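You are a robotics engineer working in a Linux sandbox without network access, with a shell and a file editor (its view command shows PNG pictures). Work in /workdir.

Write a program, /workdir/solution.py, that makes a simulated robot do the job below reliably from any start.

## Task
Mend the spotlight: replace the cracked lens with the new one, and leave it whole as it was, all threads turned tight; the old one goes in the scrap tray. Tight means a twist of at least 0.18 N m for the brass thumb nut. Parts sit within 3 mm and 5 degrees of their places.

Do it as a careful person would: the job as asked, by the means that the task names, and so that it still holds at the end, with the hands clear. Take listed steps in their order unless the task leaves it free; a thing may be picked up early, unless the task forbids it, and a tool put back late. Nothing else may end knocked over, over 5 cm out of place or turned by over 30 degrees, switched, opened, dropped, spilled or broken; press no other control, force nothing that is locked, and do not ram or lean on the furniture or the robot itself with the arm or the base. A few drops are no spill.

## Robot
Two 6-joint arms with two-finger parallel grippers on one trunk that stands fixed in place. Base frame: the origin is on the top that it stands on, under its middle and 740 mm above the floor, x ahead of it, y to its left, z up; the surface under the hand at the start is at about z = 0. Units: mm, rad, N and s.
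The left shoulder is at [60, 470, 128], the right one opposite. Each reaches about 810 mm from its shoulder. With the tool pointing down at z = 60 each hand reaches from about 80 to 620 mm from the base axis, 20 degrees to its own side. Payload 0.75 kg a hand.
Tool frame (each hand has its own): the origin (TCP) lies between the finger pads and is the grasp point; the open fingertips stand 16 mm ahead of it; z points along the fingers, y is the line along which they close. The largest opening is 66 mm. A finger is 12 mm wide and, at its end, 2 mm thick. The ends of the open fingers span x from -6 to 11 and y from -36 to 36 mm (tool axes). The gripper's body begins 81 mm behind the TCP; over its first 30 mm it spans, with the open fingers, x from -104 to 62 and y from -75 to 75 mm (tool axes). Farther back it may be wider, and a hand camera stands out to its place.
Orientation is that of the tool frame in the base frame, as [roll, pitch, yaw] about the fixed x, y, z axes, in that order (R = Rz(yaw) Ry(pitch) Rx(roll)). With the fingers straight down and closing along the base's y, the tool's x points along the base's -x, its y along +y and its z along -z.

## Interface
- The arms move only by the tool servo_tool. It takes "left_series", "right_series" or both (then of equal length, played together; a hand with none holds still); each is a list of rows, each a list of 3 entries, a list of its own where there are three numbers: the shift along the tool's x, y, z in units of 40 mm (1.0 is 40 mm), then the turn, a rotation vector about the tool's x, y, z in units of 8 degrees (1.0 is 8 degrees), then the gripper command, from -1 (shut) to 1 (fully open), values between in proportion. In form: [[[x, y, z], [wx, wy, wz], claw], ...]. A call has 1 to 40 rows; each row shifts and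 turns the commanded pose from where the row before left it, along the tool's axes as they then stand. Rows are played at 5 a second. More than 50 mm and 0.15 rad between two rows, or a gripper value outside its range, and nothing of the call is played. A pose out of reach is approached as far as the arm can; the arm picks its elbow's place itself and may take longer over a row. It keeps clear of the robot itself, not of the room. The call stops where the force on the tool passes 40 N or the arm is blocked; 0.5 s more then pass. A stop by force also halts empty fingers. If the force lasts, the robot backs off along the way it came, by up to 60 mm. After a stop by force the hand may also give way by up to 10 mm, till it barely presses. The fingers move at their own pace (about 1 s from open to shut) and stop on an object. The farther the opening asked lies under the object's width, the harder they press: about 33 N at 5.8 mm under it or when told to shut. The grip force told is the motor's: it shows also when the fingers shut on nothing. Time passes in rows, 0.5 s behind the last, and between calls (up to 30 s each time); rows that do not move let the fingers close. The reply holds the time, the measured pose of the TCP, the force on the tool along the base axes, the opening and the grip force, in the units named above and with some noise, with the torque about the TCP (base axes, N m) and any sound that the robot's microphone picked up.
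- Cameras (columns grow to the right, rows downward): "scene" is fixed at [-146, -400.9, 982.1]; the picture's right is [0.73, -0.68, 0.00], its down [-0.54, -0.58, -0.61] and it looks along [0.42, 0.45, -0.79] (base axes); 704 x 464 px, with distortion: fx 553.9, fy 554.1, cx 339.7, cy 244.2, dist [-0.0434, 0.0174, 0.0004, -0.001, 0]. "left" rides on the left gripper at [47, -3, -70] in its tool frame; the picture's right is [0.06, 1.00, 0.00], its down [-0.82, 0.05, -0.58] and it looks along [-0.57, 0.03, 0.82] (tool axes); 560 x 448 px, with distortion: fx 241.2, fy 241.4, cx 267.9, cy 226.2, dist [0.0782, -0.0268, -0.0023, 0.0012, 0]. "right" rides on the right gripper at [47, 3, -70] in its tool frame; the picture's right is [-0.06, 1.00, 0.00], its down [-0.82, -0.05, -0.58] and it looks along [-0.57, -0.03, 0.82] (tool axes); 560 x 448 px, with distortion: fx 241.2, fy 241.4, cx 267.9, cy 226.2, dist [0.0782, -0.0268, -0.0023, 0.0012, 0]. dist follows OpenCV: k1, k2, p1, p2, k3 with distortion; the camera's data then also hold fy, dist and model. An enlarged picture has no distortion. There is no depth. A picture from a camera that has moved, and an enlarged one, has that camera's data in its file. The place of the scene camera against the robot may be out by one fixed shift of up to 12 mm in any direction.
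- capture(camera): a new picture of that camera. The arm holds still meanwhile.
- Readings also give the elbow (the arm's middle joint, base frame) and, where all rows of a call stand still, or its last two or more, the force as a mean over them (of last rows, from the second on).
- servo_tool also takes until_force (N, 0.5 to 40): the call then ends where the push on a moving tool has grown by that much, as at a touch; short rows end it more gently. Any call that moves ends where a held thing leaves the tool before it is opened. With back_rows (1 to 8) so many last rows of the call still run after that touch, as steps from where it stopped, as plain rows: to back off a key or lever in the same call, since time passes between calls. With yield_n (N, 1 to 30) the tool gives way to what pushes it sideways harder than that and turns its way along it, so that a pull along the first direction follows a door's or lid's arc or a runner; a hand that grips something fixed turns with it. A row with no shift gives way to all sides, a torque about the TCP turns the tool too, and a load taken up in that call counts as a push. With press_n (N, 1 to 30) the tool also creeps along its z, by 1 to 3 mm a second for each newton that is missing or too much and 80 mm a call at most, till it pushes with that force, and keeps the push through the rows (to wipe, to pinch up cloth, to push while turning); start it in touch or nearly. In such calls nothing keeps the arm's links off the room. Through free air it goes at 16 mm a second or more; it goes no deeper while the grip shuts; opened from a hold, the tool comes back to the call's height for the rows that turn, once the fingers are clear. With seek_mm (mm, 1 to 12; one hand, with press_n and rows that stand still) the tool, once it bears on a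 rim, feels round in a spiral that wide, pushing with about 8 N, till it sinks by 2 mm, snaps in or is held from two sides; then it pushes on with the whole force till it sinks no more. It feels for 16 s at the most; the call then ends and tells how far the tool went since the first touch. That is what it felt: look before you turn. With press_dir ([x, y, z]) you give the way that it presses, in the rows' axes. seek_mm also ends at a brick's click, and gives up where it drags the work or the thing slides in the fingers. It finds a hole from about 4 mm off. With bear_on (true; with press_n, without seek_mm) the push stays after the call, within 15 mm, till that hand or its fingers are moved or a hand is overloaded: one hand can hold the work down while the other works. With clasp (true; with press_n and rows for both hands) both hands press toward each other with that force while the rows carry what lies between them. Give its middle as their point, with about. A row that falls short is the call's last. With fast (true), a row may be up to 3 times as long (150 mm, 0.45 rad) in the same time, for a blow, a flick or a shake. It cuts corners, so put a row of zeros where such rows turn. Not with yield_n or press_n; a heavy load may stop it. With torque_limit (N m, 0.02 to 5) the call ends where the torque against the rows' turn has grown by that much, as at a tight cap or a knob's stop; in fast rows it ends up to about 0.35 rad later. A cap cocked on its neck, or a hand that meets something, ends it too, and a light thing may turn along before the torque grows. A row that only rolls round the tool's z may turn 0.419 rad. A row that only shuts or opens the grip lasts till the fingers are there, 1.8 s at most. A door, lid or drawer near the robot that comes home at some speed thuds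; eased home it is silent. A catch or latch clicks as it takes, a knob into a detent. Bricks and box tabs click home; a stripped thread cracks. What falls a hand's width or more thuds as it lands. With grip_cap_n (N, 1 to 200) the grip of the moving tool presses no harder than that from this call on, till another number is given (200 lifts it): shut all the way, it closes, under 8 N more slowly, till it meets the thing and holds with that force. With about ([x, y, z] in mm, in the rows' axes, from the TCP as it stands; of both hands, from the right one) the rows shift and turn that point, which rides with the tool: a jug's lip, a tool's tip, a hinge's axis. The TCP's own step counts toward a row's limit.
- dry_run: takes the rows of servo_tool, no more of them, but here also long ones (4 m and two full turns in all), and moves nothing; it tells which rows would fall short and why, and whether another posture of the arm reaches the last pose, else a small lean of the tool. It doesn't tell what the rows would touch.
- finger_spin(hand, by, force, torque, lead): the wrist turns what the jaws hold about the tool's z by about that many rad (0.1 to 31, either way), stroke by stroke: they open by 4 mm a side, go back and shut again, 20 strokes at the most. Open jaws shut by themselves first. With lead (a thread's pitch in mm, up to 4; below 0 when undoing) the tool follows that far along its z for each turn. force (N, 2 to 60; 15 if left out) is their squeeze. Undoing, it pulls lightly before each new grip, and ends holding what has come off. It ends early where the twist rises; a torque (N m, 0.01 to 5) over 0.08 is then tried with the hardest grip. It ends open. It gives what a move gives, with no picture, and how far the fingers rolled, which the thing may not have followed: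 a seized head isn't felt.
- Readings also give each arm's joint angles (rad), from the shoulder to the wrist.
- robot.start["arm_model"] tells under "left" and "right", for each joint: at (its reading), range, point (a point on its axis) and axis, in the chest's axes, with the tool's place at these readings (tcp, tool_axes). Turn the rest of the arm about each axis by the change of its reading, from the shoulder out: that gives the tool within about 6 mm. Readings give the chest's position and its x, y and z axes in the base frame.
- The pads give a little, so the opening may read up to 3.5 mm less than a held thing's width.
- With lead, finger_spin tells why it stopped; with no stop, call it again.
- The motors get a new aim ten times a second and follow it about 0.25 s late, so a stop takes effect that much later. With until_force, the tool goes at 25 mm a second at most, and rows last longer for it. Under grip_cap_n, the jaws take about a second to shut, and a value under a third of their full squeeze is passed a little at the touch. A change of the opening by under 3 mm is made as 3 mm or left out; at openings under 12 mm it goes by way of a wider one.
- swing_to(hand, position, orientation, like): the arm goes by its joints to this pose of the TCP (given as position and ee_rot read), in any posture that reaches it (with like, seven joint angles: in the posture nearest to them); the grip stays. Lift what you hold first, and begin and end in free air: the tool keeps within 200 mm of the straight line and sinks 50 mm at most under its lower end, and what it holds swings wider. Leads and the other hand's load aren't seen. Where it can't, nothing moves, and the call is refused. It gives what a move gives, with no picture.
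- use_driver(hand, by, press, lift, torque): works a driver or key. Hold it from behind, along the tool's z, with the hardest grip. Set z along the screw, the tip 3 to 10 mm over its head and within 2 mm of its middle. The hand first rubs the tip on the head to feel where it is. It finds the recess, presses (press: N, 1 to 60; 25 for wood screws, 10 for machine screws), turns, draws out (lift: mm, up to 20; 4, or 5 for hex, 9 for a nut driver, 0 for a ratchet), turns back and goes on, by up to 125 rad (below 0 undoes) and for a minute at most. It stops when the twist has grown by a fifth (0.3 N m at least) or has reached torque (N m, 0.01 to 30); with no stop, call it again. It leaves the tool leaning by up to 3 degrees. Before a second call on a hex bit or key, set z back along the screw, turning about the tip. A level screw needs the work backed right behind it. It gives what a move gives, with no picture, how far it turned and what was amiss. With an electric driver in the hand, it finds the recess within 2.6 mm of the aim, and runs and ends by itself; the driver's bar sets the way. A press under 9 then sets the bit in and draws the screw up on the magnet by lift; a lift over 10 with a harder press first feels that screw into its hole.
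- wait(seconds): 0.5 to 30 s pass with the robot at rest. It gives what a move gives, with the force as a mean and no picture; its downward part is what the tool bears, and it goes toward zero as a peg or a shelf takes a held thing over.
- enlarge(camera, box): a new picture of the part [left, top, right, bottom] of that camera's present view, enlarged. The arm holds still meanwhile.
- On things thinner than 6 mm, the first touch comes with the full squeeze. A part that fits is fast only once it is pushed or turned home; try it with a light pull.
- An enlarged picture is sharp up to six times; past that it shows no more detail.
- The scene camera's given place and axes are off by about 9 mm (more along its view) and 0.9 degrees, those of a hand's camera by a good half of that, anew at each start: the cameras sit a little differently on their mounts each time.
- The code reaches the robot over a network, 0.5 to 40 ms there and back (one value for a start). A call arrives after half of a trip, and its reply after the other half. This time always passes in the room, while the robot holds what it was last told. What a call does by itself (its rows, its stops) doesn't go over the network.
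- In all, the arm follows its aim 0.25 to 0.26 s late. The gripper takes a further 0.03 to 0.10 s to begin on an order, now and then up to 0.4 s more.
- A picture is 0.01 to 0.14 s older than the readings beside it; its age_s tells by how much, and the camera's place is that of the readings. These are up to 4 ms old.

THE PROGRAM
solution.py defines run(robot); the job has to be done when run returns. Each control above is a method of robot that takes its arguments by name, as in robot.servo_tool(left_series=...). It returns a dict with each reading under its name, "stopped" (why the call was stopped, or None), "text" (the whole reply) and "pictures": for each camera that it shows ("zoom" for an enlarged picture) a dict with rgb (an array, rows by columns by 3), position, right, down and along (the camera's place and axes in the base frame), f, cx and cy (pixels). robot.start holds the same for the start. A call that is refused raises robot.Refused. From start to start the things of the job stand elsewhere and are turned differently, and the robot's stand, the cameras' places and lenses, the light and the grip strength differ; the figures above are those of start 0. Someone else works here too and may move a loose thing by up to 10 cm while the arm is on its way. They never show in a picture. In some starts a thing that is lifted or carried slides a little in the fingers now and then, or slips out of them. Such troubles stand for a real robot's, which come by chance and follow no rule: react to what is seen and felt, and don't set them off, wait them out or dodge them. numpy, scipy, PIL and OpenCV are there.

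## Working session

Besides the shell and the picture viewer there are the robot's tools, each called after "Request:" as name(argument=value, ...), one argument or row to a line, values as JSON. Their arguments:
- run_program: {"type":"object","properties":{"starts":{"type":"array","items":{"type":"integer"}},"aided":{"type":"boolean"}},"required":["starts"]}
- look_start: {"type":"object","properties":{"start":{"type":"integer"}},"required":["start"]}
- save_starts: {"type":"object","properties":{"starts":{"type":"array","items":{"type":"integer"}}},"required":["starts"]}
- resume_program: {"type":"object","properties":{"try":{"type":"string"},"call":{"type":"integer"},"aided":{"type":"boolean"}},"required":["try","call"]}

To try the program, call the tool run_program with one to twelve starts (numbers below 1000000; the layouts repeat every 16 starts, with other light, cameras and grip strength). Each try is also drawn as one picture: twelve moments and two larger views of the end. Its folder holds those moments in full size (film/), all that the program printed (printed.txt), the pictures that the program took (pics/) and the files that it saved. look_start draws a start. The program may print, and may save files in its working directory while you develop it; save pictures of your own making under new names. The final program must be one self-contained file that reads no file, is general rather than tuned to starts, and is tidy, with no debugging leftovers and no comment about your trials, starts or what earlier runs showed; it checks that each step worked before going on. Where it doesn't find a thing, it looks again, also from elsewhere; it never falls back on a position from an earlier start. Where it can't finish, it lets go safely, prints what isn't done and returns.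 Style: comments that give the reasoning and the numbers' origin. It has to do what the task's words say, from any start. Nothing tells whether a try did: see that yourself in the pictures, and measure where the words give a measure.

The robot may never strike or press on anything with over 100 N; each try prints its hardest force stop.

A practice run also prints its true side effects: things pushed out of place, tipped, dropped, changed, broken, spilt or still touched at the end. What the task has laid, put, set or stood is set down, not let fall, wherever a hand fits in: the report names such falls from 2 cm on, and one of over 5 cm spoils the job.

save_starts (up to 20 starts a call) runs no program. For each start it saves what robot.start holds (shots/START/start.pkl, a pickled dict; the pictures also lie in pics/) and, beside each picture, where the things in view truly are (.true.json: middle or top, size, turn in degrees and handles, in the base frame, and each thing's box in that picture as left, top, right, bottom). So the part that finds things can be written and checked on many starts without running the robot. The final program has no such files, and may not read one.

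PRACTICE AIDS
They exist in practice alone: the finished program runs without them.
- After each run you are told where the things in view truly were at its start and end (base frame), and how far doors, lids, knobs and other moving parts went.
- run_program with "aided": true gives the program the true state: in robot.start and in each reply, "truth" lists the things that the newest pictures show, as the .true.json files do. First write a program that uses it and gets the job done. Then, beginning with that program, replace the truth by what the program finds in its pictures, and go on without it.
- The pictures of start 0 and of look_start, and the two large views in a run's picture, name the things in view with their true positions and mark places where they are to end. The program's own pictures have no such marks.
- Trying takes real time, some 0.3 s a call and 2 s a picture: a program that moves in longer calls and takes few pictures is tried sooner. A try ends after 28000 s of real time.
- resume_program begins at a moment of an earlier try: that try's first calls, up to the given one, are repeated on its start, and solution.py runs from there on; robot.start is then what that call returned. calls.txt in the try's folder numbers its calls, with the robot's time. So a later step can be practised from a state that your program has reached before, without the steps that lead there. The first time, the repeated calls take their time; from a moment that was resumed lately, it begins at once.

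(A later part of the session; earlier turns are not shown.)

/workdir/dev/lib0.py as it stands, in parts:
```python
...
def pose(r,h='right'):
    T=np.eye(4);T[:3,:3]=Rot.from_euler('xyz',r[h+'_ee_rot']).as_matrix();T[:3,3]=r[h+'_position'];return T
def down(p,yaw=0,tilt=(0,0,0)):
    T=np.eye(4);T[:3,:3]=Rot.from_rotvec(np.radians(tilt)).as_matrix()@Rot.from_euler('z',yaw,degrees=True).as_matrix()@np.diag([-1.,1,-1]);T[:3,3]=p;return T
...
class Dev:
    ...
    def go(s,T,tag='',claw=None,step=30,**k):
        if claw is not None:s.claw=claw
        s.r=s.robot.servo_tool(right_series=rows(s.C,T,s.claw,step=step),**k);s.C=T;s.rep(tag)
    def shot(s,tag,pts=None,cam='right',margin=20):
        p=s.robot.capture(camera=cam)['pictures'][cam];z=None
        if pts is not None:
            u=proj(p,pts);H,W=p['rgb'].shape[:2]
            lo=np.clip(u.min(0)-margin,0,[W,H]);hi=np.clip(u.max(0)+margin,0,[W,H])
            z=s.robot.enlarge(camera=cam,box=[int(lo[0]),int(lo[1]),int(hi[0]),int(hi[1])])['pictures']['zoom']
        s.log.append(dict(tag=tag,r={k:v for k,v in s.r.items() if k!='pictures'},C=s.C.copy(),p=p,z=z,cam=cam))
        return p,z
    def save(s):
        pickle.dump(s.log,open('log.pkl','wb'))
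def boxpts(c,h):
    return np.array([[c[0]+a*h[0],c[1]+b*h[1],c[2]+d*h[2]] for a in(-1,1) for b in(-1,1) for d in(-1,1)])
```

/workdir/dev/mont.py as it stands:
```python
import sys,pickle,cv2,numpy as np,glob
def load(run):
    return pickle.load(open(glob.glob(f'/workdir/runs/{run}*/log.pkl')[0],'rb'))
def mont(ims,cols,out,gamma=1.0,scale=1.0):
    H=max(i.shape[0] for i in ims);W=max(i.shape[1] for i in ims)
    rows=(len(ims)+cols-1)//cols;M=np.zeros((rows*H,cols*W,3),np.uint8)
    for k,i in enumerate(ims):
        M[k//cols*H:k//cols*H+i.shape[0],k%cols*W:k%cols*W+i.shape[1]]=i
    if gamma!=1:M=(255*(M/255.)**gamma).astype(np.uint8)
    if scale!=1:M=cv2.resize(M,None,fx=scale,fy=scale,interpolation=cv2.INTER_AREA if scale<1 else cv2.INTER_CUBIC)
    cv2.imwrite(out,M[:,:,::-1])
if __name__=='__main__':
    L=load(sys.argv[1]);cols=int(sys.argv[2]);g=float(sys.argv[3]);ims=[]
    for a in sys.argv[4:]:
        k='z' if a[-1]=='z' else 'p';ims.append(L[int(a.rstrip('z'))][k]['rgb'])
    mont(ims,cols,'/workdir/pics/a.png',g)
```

View /workdir/pics/a.png

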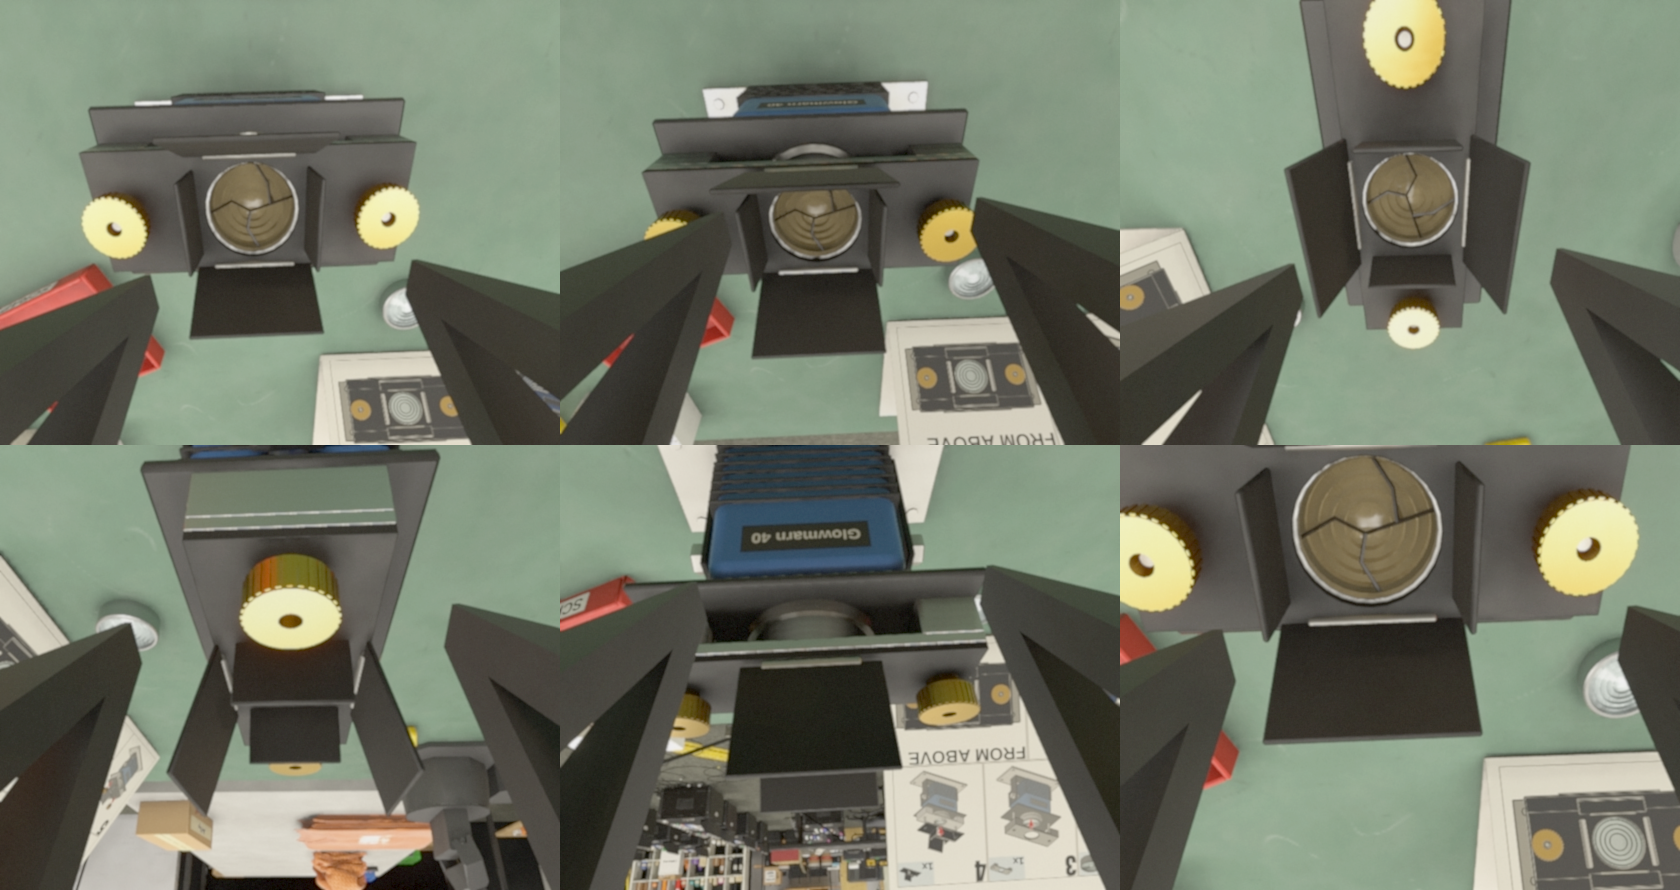

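```bash
cd /workdir; cat > dev/vis0.py <<'E'
import numpy as np, cv2
from scipy.spatial.transform import Rotation as Rot
def rot(v): return Rot.from_rotvec(v).as_matrix()
def frame(R=np.eye(3),p=(0,0,0)):
    T=np.eye(4);T[:3,:3]=R;T[:3,3]=p;return T
def inv(T): return frame(T[:3,:3].T,-T[:3,:3].T@T[:3,3])
def app(T,P): return P@T[:3,:3].T+T[:3,3]
def camframe(p):
    U,_,V=np.linalg.svd(np.c_[p['right'],p['down'],p['along']]);return frame(U@V,p['position'])
def pix(p,X):
    z=np.maximum(X[...,2],1e-3);x=X[...,0]/z;y=X[...,1]/z
    if 'dist' in p:
        k1,k2,p1,p2,k3=p['dist'];r2=np.minimum(x*x+y*y,2.5);g=1+k1*r2+k2*r2*r2+k3*r2**3
        x,y=x*g+2*p1*x*y+p2*(r2+2*x*x),y*g+p1*(r2+2*y*y)+2*p2*x*y
    return np.stack([p['f']*x+p['cx'],p.get('fy',p['f'])*y+p['cy']],-1)
def ray(p,u):
    K=np.array([[p['f'],0,p['cx']],[0,p.get('fy',p['f']),p['cy']],[0,0,1]])
    n=cv2.undistortPoints(np.asarray(u,float).reshape(-1,1,2),K,np.asarray(p.get('dist',np.zeros(5)),float)).reshape(-1,2)
    return np.c_[n,np.ones(len(n))]
class Box:
    def __init__(s,lo,hi,T=np.eye(4),holes=(),n=None,mute=False):
        s.lo=np.minimum(lo,hi).astype(float);s.hi=np.maximum(lo,hi).astype(float);s.T=T;s.holes=holes;s.n=n;s.mute=mute
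    def edges(s,eye):
        P=[];D=[]
        for a in range(3):
            b,c=(a+1)%3,(a+2)%3;n=s.n[a]
            if n==0: continue
            for vb in(s.lo[b],s.hi[b]):
                for vc in(s.lo[c],s.hi[c]):
                    q=np.zeros((n,3));q[:,a]=s.lo[a]+(np.arange(n)+.5)/n*(s.hi[a]-s.lo[a]);q[:,b]=vb;q[:,c]=vc
                    d=np.zeros((n,3));d[:,a]=1;P.append(q);D.append(d)
        for x,y,r,n in s.holes:
            for z in (s.lo[2],s.hi[2]):
                q,d=circle(x,y,z,r,n);P.append(q);D.append(d)
        return app(s.T,np.vstack(P)),np.vstack(D)@s.T[:3,:3].T
    def hides(s,eye,P):
        Ti=inv(s.T);e=app(Ti,eye);d=app(Ti,P)-e;d[np.abs(d)<1e-9]=1e-9
        a=(s.lo+.03-e)/d;b=(s.hi-.03-e)/d;t0=np.minimum(a,b).max(1);t1=np.minimum(np.maximum(a,b).min(1),1)
        h=(t0<t1)&(t1>0)
        for x,y,r,_ in s.holes:
            i=lambda t:np.hypot(e[0]+t*d[:,0]-x,e[1]+t*d[:,1]-y)<r+.06
            h&=~(i(t0)&i(t1))
        return h
def circle(x,y,z,r,n):
    a=(np.arange(n)+.5)*2*np.pi/max(n,1)
    return np.c_[x+r*np.cos(a),y+r*np.sin(a),np.full(n,z)],np.c_[-np.sin(a),np.cos(a),np.zeros(n)]
class Cyl:
    def __init__(s,x,y,z0,z1,r,ri=0,T=np.eye(4),n=(24,4,12),mute=False):
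        s.T=T@frame(p=(x,y,0));s.z0,s.z1,s.r,s.ri,s.n,s.mute=z0,z1,r,ri,n,mute
    def edges(s,eye):
        e=app(inv(s.T),eye);P=[];D=[]
        for z in(s.z0,s.z1):
            for r,n in((s.r,s.n[0]),(s.ri,s.n[2] if s.ri else 0)):
                q,d=circle(0,0,z,r,n);P.append(q);D.append(d)
        a=np.arctan2(e[1],e[0]);b=np.arccos(min(1,s.r/np.hypot(e[0],e[1])));n=s.n[1]
        for t in(a-b,a+b):
            P.append(np.c_[np.full(n,s.r*np.cos(t)),np.full(n,s.r*np.sin(t)),s.z0+(np.arange(n)+.5)/max(n,1)*(s.z1-s.z0)]);D.append(np.tile([0,0,1. if b>.3 else 0],(n,1)))
        return app(s.T,np.vstack(P)),np.vstack(D)@s.T[:3,:3].T
    def hides(s,eye,P):
        Ti=inv(s.T);e=app(Ti,eye);d=app(Ti,P)-e;d[np.abs(d)<1e-9]=1e-9
        A=d[:,0]**2+d[:,1]**2;B=d[:,:2]@e[:2];q=B*B-A*(e[:2]@e[:2]-(s.r-.03)**2);w=np.sqrt(np.maximum(q,0))
        a=(s.z0+.03-e[2])/d[:,2];b=(s.z1-.03-e[2])/d[:,2]
        t0=np.maximum((-B-w)/A,np.minimum(a,b));t1=np.minimum(np.minimum((-B+w)/A,np.maximum(a,b)),1)
        i=lambda t:np.hypot(e[0]+t*d[:,0],e[1]+t*d[:,1])<s.ri+.06
        return (q>0)&(t0<t1)&(t1>0)&~(i(t0)&i(t1))
def prep(p,sig=0.7):
    im=p['rgb'].astype(np.float32)
    return cv2.GaussianBlur(np.sqrt(im+4)*10,(0,0),sig)
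def profile(im,u,t,R,along=2):
    n=np.c_[-t[:,1],t[:,0]];k=np.arange(-R-1,R+1.01,.5);acc=0
    for a in range(-along,along+1):
        m=(u+a*t)[:,None,:]+k[None,:,None]*n[:,None,:]
        acc=acc+cv2.remap(im,m[...,0].astype(np.float32),m[...,1].astype(np.float32),cv2.INTER_LINEAR,borderMode=cv2.BORDER_REPLICATE)
    acc=acc/(2*along+1)
    return k[1:-1],np.linalg.norm(acc[:,2:]-acc[:,:-2],axis=2),n
def peaks(k,g,lo=0.8):
    a,b,c=g[:,:-2],g[:,1:-1],g[:,2:];m=(b>a)&(b>=c)&(b>lo)
    pos=k[1:-1]+.25*(a-c)/np.minimum(a-2*b+c,-1e-6)
    return pos,np.where(m,b,0)
E
cat > dev/geo.py <<'E'
from vis0 import *
G=dict(px=40,py=75,pt=3, bx=35,by=75,bz=4, rx=28,ry=73,rt=5,rf=44,rh=22, sx=28,sy=73,st=4,sh=24,
  lx=25.5,lz=152,ll=50,la=14,lw=29,lt=2, qy=28,qx=22,qh=24,qt=2.5, hx=25,hz=153.5,hr=1.5,hl=22,
  nr=13,nz=158,nh=3.2,ntop=169,nc=8, str=3,stz=164,seo=30,sei=27,sez=131, lr=26,li=23,rho=4,sho=4,sty=60,wr=20,led=5)
I=np.eye(4)
def body(g):
    return [Box((-g['px'],-g['py'],125-g['pt']),(g['px'],g['py'],125),n=(16,30,0)),Box((-g['bx'],-g['by'],0),(g['bx'],g['by'],g['bz']),n=(10,20,0)),
       Box((-32,-52,10),(32,52,122),n=(1,0,0),mute=True),Box((-12,-64,4),(12,64,95),n=(1,0,0),mute=True),
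       Cyl(0,0,125,g['sez'],g['seo'],g['sei'],n=(40,1,40))]+[Cyl(0,s*g['sty'],125,g['stz'],g['str'],n=(10,16,0)) for s in(-1,1)]
def retainer(g):
    H=[(0,s*g['sty'],g['rho'],12) for s in(-1,1)]
    return [Box((-g['rx'],-g['ry'],148-g['rt']),(g['rx'],g['ry'],148),n=(12,30,1),holes=H+[(0,0,g['rh'],36)])]+[Box((-g['rx'],s*g['rf'],125),(g['rx'],s*g['ry'],148-g['rt']),n=(12,6,4),holes=[(0,s*g['sty'],g['rho'],0)]) for s in(-1,1)]
def shade(g):
    o=[Box((-g['sx'],-g['sy'],148),(g['sx'],g['sy'],148+g['st']),n=(12,30,0),holes=[(0,0,g['sh'],36)]+[(0,s*g['sty'],g['sho'],12) for s in(-1,1)])]
    for a in(0,np.pi):
        T=frame(rot([0,0,a]))
        o.append(Box((-g['lt']/2,-g['lw'],0),(g['lt']/2,g['lw'],g['ll']),T@frame(rot([0,np.radians(g['la']),0]),(g['lx'],0,g['lz'])),n=(0,14,12)))
        o.append(Box((-g['qx'],g['qy']-g['qt'],152),(g['qx'],g['qy'],152+g['qh']),T,n=(10,0,6)))
        o.append(Cyl(0,0,-g['hl'],g['hl'],g['hr'],T=T@frame(rot([np.pi/2,0,0]),(g['hx'],0,g['hz'])),n=(4,10,0)))
    return o
def nut(g,y=0): return [Cyl(0,y,g['nz'],g['ntop'],g['nr'],g['nh'],n=(36,3,12)),Cyl(0,y,152,g['nz'],g['nc'],g['nh'],n=(16,2,0))]
def lens(g): return [Cyl(0,0,125,143,g['lr'],g['li'],n=(48,4,48)),Cyl(0,0,125,140,g['li'],n=(1,0,0),mute=True)]
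def whole(g): return body(g)+retainer(g)+shade(g)+nut(g,g['sty'])+nut(g,-g['sty'])+lens(g)
def alledges(S,eye):
    E=[s.edges(eye) for s in S if not s.mute];return np.vstack([e[0] for e in E]),np.vstack([e[1] for e in E])
def fingerboxes(w):
    o=[]
    for s in(-1,1):
        for z0,z1,x0,x1,t in[(6,18,-8,13,9),(-6,6,-11,15,14),(-20,-6,-15,18,22),(-40,-20,-22,22,34),(-70,-40,-40,24,45)]:
            o.append(Box((x0,s*(w/2-3),z0),(x1,s*(w/2+t),z1)))
    return o
def visible(S,eye,P):
    v=np.ones(len(P),bool)
    for s in S: v&=~s.hides(eye,P)
    return v
def tool(r,h='right'): return frame(Rot.from_euler('xyz',r[h+'_ee_rot']).as_matrix(),r[h+'_position'])
def samples(S,p,M,Tt=None,w=66):
    eye=inv(M)[:3,3];P,D=alledges(S,eye);v=visible(S,eye,P)
    X=app(M,P);u=pix(p,X);t=pix(p,app(M,P+.1*D))-u;l=np.linalg.norm(t,axis=1);t/=np.maximum(l,1e-9)[:,None]
    H,W=p['rgb'].shape[:2];v&=(X[:,2]>10)&(l>.02)&(u[:,0]>4)&(u[:,0]<W-5)&(u[:,1]>4)&(u[:,1]<H-5)
    if Tt is not None: v&=visible(fingerboxes(w),Tt[:3,3],app(Tt,X))
    return P,u,t,v
def twist(x,c): return frame(p=c+x[3:])@frame(rot(x[:3]))@frame(p=-c)
def match(im,u,t,R,sig):
    k,g,n=profile(im,u,t,R);pos,s=peaks(k,g);sc=np.minimum(s,8)*np.exp(-.5*(pos/sig)**2);j=sc.argmax(1);i=np.arange(len(u))
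    return pos[i,j],np.minimum(s[i,j],6)/6,n
def fitpose(S,p,M,Tt=None,w=66,sched=(8,6,4,3,2,1.5,1.2,1),c=np.array([0,0,150.])):
    im=prep(p)
    for sig in sched:
        P,u,t,v=samples(S,p,M,Tt,w);P,u,t=P[v],u[v],t[v];d,wt,n=match(im,u,t,int(2.5*sig+1),sig)
        J=np.stack([((pix(p,app(M@twist(np.eye(6)[i]*1e-4,c),P))-u)*n).sum(1)/1e-4 for i in range(6)],1);x=np.zeros(6)
        for _ in range(5):
            W=wt/(1+((d-J@x)/(sig*.6))**2);x=np.linalg.solve(J.T@(J*W[:,None])+np.diag([300]*3+[.01]*3),J.T@(W*d))
        M=M@twist(x,c)
    return M,np.sum(wt*np.exp(-.5*((d-J@x)/.7)**2))/len(d)
def overlay(S,p,M,Tt=None,w=66,k=2,gam=.6):
    im=cv2.resize((255*(p['rgb']/255.)**gam).astype(np.uint8),None,fx=k,fy=k,interpolation=cv2.INTER_CUBIC)
    P,u,t,v=samples(S,p,M,Tt,w)
    for a,b in zip(u[v],t[v]):
        f=lambda q:tuple(np.round(((q+.5)*k-.5)*16).astype(int).tolist());cv2.line(im,f(a-b),f(a+b),(255,0,255),1,cv2.LINE_AA,4)
    return im
def nutblobs(p):
    h=cv2.cvtColor(p['rgb'],cv2.COLOR_RGB2HSV);m=((h[...,0]>15)&(h[...,0]<38)&(h[...,1]>55)&(h[...,2]>150)).astype(np.uint8)
    n,l,st,c=cv2.connectedComponentsWithStats(m);return c[1:][st[1:,4]>150],st[1:][st[1:,4]>150]
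def coarse(S,p,M,Tt=None,w=66,R=40):
    im=prep(p,1.5);gx=cv2.Sobel(im,-1,1,0)/8;gy=cv2.Sobel(im,-1,0,1)/8
    P,u,t,v=samples(S,p,M,Tt,w);u,t=u[v],t[v];H,W=im.shape[:2];acc=np.zeros((2*R+1,2*R+1))
    A=[np.pad(np.minimum(np.linalg.norm(gx*np.cos(a)+gy*np.sin(a),axis=2),5),R) for a in np.arange(12)*np.pi/12];m=np.mean(A,0);A=[a-m for a in A]
    for (x,y),(a,b) in zip(np.round(u).astype(int),t):
        acc+=A[int(round(np.arctan2(a,-b)/np.pi*12))%12][y:y+2*R+1,x:x+2*R+1]
    dy,dx=np.array(np.unravel_index(acc.argmax(),acc.shape))-R
    c=u.mean(0);a,b=ray(p,[c,c+(dx,dy)]);a/=np.linalg.norm(a);b/=np.linalg.norm(b)
    return frame(rot(np.cross(a,b)))@M
E
cat > dev/t1.py <<'E'
from geo import *
from mont import *
np.set_printoptions(precision=2,suppress=True,linewidth=200)
L=load('004');S=whole(G);ims=[];Ms={}
for i,e in enumerate(L[:12]):
    p=e['z'];Cm=camframe(p);M=inv(Cm)@frame(p=(290,-80,0));Tt=inv(tool(e['r']))@Cm if e['cam']=='right' else None
    M=coarse(S,p,M,Tt,R=60);M,q=fitpose(S,p,M,Tt);Ms[i]=M
    Ct=frame(p=(290,-80,0))@inv(M)
    print(i,round(q,2),Ct[:3,3]-Cm[:3,3],np.degrees(Rot.from_matrix(Ct[:3,:3]@Cm[:3,:3].T).as_rotvec()))
    ims.append(overlay(S,p,M,Tt))
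pickle.dump(Ms,open('Ms004.pkl','wb'))
mont([ims[i][:700] for i in(1,6,9,10)],2,'/workdir/pics/a.png',scale=.8)
E
cd dev; python3 t1.py
```

```text
0 0.52 [-11.55   6.61   0.01] [-0.25 -1.37 -0.  ]
1 0.44 [-4.3   1.44 -2.56] [ 2.98 -0.66  1.97]
2 0.34 [ 0.07  4.57 -1.76] [2.28 0.9  1.21]
3 0.4 [ 1.53  1.68 -2.96] [2.69 1.4  1.83]
4 0.41 [-6.44  0.52 -3.79] [ 3.34 -1.82  1.89]
5 0.45 [-4.64  2.19 -3.55] [ 2.63 -0.68  2.01]
6 0.4 [ 3.25  5.35 -3.96] [3.31 1.06 2.01]
7 0.43 [-2.95  2.26 -5.69] [ 3.48 -0.62  2.05]
8 0.45 [-13.09   5.62  -0.34] [ 2.35 -1.99  2.1 ]
9 0.45 [ 2.11  3.95 -0.88] [ 2.69 -1.46  0.43]
10 0.55 [-5.95 -1.53 -3.33] [1.85 0.76 3.23]
11 0.41 [-6.1   1.7  -3.15] [ 2.91 -1.34  1.95]
```

View /workdir/pics/a.png

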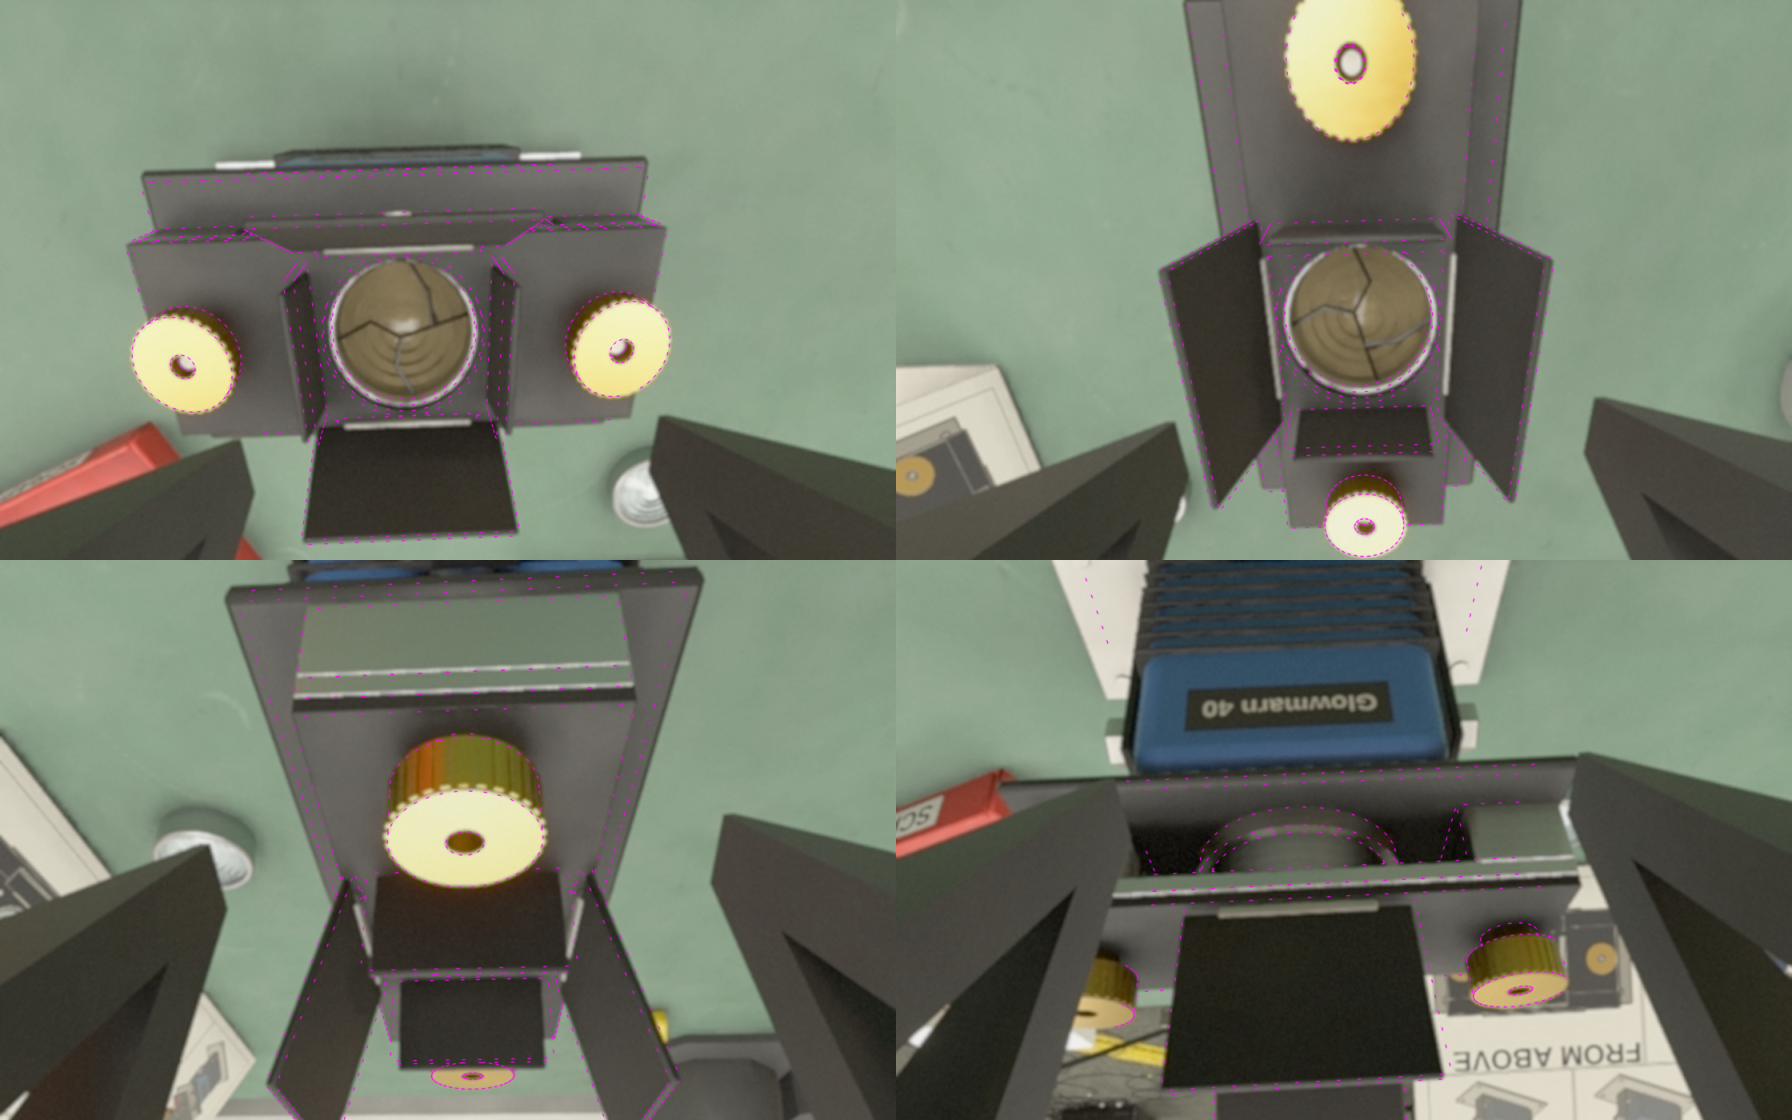

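```bash
cd /workdir/dev; cat > ba.py <<'E'
from geo import *
def ba(G,views,free,sched=(5,4,3,2,1.5,1.2,1,1),c=np.array([0,0,150.]),verbose=True):
    # views: dicts with p, M, Tt, w, model (callable)
    G=dict(G)
    for v in views: v['im']=prep(v['p'])
    for sig in sched:
        Js=[];ds=[];ws=[];N=len(views);K=len(free)
        S0={};S1={}
        for v in views:
            m=v['model']
            if m not in S0: S0[m]=m(G);S1[m]=[m({**G,k:G[k]+1e-3}) for k in free]
        for i,v in enumerate(views):
            p,M=v['p'],v['M'];P,u,t,ok=samples(S0[v['model']],p,M,v['Tt'],v['w']);P,u,t=P[ok],u[ok],t[ok];eye=inv(M)[:3,3]
            d,wt,n=match(v['im'],u,t,int(2.5*sig+1),sig);J=np.zeros((len(u),6*N+K))
            for a in range(6): J[:,6*i+a]=((pix(p,app(M@twist(np.eye(6)[a]*1e-4,c),P))-u)*n).sum(1)/1e-4
            for a,S in enumerate(S1[v['model']]): J[:,6*N+a]=((pix(p,app(M,alledges(S,eye)[0][ok]))-u)*n).sum(1)/1e-3
            Js.append(J);ds.append(d);ws.append(wt)
        J=np.vstack(Js);d=np.concatenate(ds);wt=np.concatenate(ws);x=np.zeros(6*N+K)
        for _ in range(4):
            W=wt/(1+((d-J@x)/(sig*.6))**2);A=J.T@(J*W[:,None])+np.diag(([300]*3+[.01]*3)*N+[1]*K);x=np.linalg.solve(A,J.T@(W*d))
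        for i,v in enumerate(views): v['M']=v['M']@twist(x[6*i:6*i+6],c)
        for a,k in enumerate(free): G[k]+=x[6*N+a]
    sd=np.sqrt(np.diag(np.linalg.inv(A)))[6*N:]*.5
    if verbose: print(' '.join(f'{k}={G[k]:.2f}({s:.2f})' for k,s in zip(free,sd)),'score',np.sum(wt*np.exp(-.5*((d-J@x)/.7)**2))/len(d))
    return G
E
cat > t2.py <<'E'
from ba import *
from mont import *
np.set_printoptions(precision=2,suppress=True,linewidth=200)
L=load('004');Ms=pickle.load(open('Ms004.pkl','rb'))
G.update(px=42,py=76,by=85,bx=40,qx=21,lw=28,qy=28,qh=22,pt=4,hl=20,hx=27,lx=27,la=12)
V=[]
for i,e in enumerate(L[:12]):
    p=e['z'];Cm=camframe(p);Tt=inv(tool(e['r']))@Cm if e['cam']=='right' else None
    V.append(dict(p=p,M=Ms[i],Tt=Tt,w=66,model=whole))
free='px py pt bx by bz rx ry rt rf rh sx sy st sh lx ll la lw lt qy qx qh qt hx hz hr hl nr nz nh ntop nc stz seo sez li'.split()
G=ba(G,V,free);G=ba(G,V,free,sched=(2,1.5,1,1))
pickle.dump((G,[v['M'] for v in V]),open('G004.pkl','wb'))
for i,v in enumerate(V):
    Cm=camframe(v['p']);Ct=frame(p=(290,-80,0))@inv(v['M'])
    print(i,Ct[:3,3]-Cm[:3,3],np.degrees(Rot.from_matrix(Ct[:3,:3]@Cm[:3,:3].T).as_rotvec()))
ims=[overlay(whole(G),v['p'],v['M'],v['Tt']) for v in V]
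mont([ims[i][:800,:1120] for i in(0,2,9,10)],2,'/workdir/pics/a.png',scale=.8)
E
time python3 t2.py
```

```text
px=42.06(0.02) py=74.41(0.03) pt=8.32(0.07) bx=40.68(0.05) by=84.20(0.07) bz=4.99(0.21) rx=28.06(0.02) ry=72.48(0.04) rt=5.98(0.05) rf=47.08(0.06) rh=23.15(0.50) sx=27.88(0.01) sy=73.17(0.02) st=2.81(0.04) sh=22.19(0.01) lx=25.93(0.02) ll=48.69(0.04) la=13.75(0.03) lw=28.57(0.02) lt=1.52(0.02) qy=27.89(0.02) qx=19.93(0.02) qh=24.80(0.04) qt=-0.01(0.02) hx=28.06(0.28) hz=152.15(0.23) hr=1.09(0.29) hl=19.95(0.08) nr=13.30(0.01) nz=158.31(0.06) nh=3.01(0.02) ntop=167.96(0.03) nc=8.33(0.09) stz=162.14(0.10) seo=31.14(0.04) sez=129.67(0.08) li=23.08(0.03) score 0.6674544609466455
px=42.02(0.02) py=74.41(0.03) pt=8.46(0.07) bx=40.60(0.05) by=84.23(0.07) bz=4.88(0.21) rx=28.14(0.02) ry=72.54(0.04) rt=6.02(0.05) rf=47.07(0.06) rh=23.25(0.50) sx=27.93(0.01) sy=73.16(0.02) st=2.78(0.04) sh=22.18(0.01) lx=25.98(0.02) ll=48.65(0.04) la=13.66(0.03) lw=28.54(0.02) lt=1.66(0.02) qy=27.90(0.02) qx=19.92(0.02) qh=24.75(0.04) qt=-0.01(0.02) hx=28.98(0.04) hz=153.25(0.08) hr=0.65(0.03) hl=19.89(0.07) nr=13.30(0.01) nz=158.27(0.06) nh=3.01(0.02) ntop=167.93(0.03) nc=8.38(0.09) stz=162.15(0.10) seo=31.18(0.03) sez=129.67(0.08) li=23.21(0.03) score 0.6752772098072374
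0 [ 1.65 -5.89  6.25] [ 0.38 -0.53  0.25]
1 [-3.62  1.51 -2.96] [ 2.97 -0.33  1.94]
2 [-5.42  2.12 -3.39] [ 2.95 -0.54  1.78]
3 [-3.86  0.69 -3.71] [ 2.99 -0.87  1.95]
4 [-6.58  2.08 -3.92] [ 2.88 -1.61  1.74]
5 [-3.91  0.7  -3.22] [ 3.12 -0.33  2.02]
6 [ 1.4   6.67 -4.89] [2.95 0.33 1.87]
7 [-1.89  3.45 -4.77] [ 3.19 -0.05  1.79]
8 [-9.99  7.11 -1.83] [ 1.98 -0.77  2.03]
9 [ 1.93  4.66 -2.56] [ 2.8  -1.65  0.46]
10 [-7.55  1.18 -4.53] [1.53 0.56 2.58]
11 [-5.86  1.62 -3.72] [ 2.93 -1.07  1.95]
real	0m18.437s
user	0m19.904s
sys	0m0.152s
```

View /workdir/pics/a.png

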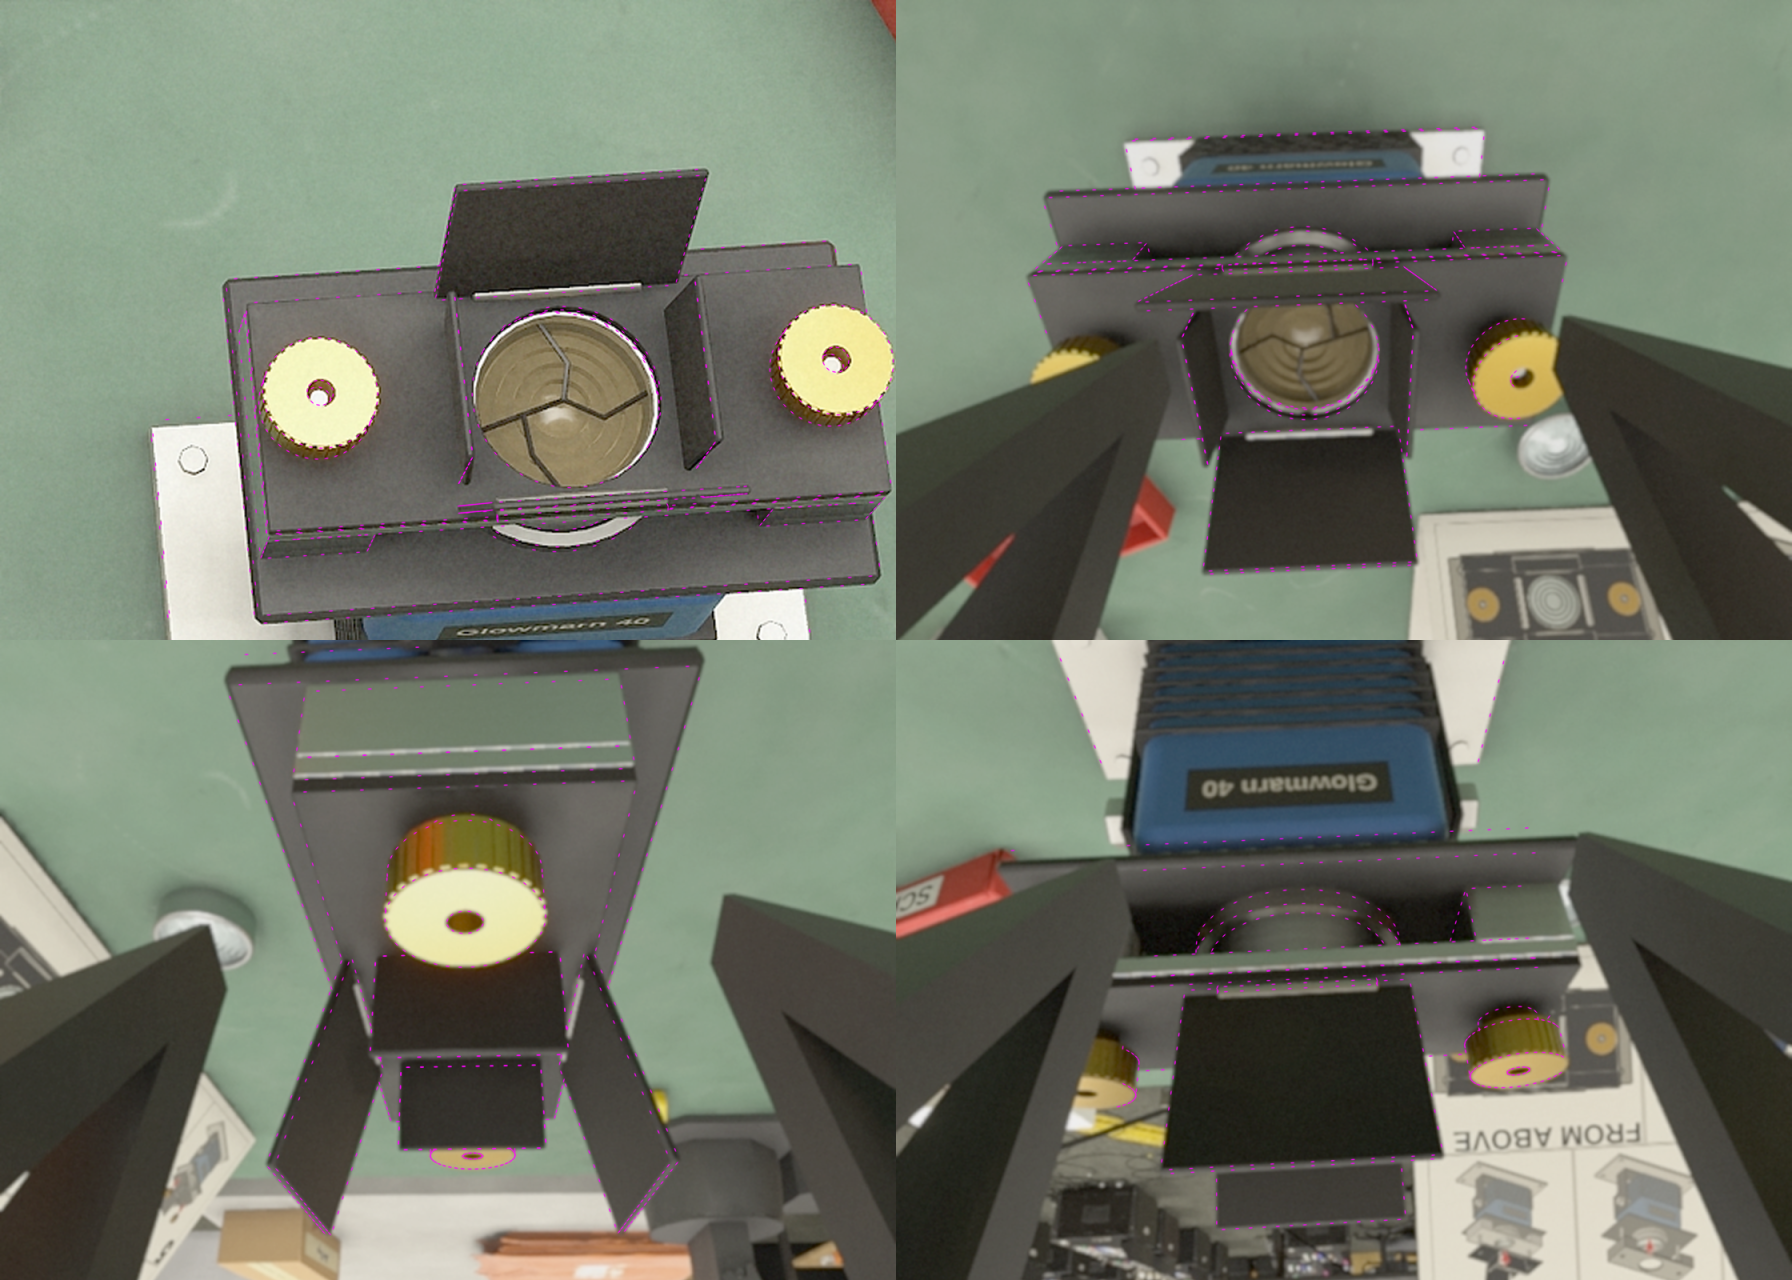

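```bash
cd /workdir; cat dev/lib0.py > solution.py; cat >> solution.py <<'E'
def run(robot):
    d=Dev(robot);B=boxpts([290,-80,160],[40,78,36])
    d.shot('scene',boxpts([290,-80,130],[45,80,70]),'scene',3)
    for yaw in (-90,-45,0,45,90,135,170,90,0):
        d.go(down([290,-80,285],yaw),'roll');d.shot('roll',B)
    P=np.array([290,-80,250.])
    for k in [(15,0,0),(-15,0,0),(0,15,0),(0,-15,0),(0,0,15),(0,0,-15)]:
        d.go(down(P+k,0));d.go(down(P,0),'back');d.shot('back',B)
    for k in [(5,0,0),(-5,0,0),(0,5,0),(0,-5,0)]:
        d.go(down(P,0,k));d.go(down(P,0),'backr');d.shot('backr',B)
    d.go(down([230,-260,250],0));d.go(down([200,-260,70],30))
    for c in (1,.4,-.2,-.6,-1):
        d.go(d.C,'w',c);d.go(d.C,'w',c)
        T=pose(d.r);w=d.r['right_width']/2
        d.shot('tips',np.array([[x,y,z] for x in(-8,12) for y in(-w-6,w+6) for z in(0,18)])@T[:3,:3].T+T[:3,3],margin=12)
    d.go(d.C,'w',1);d.go(d.C,'w',1)
    d.shot('hand',boxpts([200,-260,90],[50,50,45]),'scene',3)
    d.save()
E
```

```text
(no output)
```

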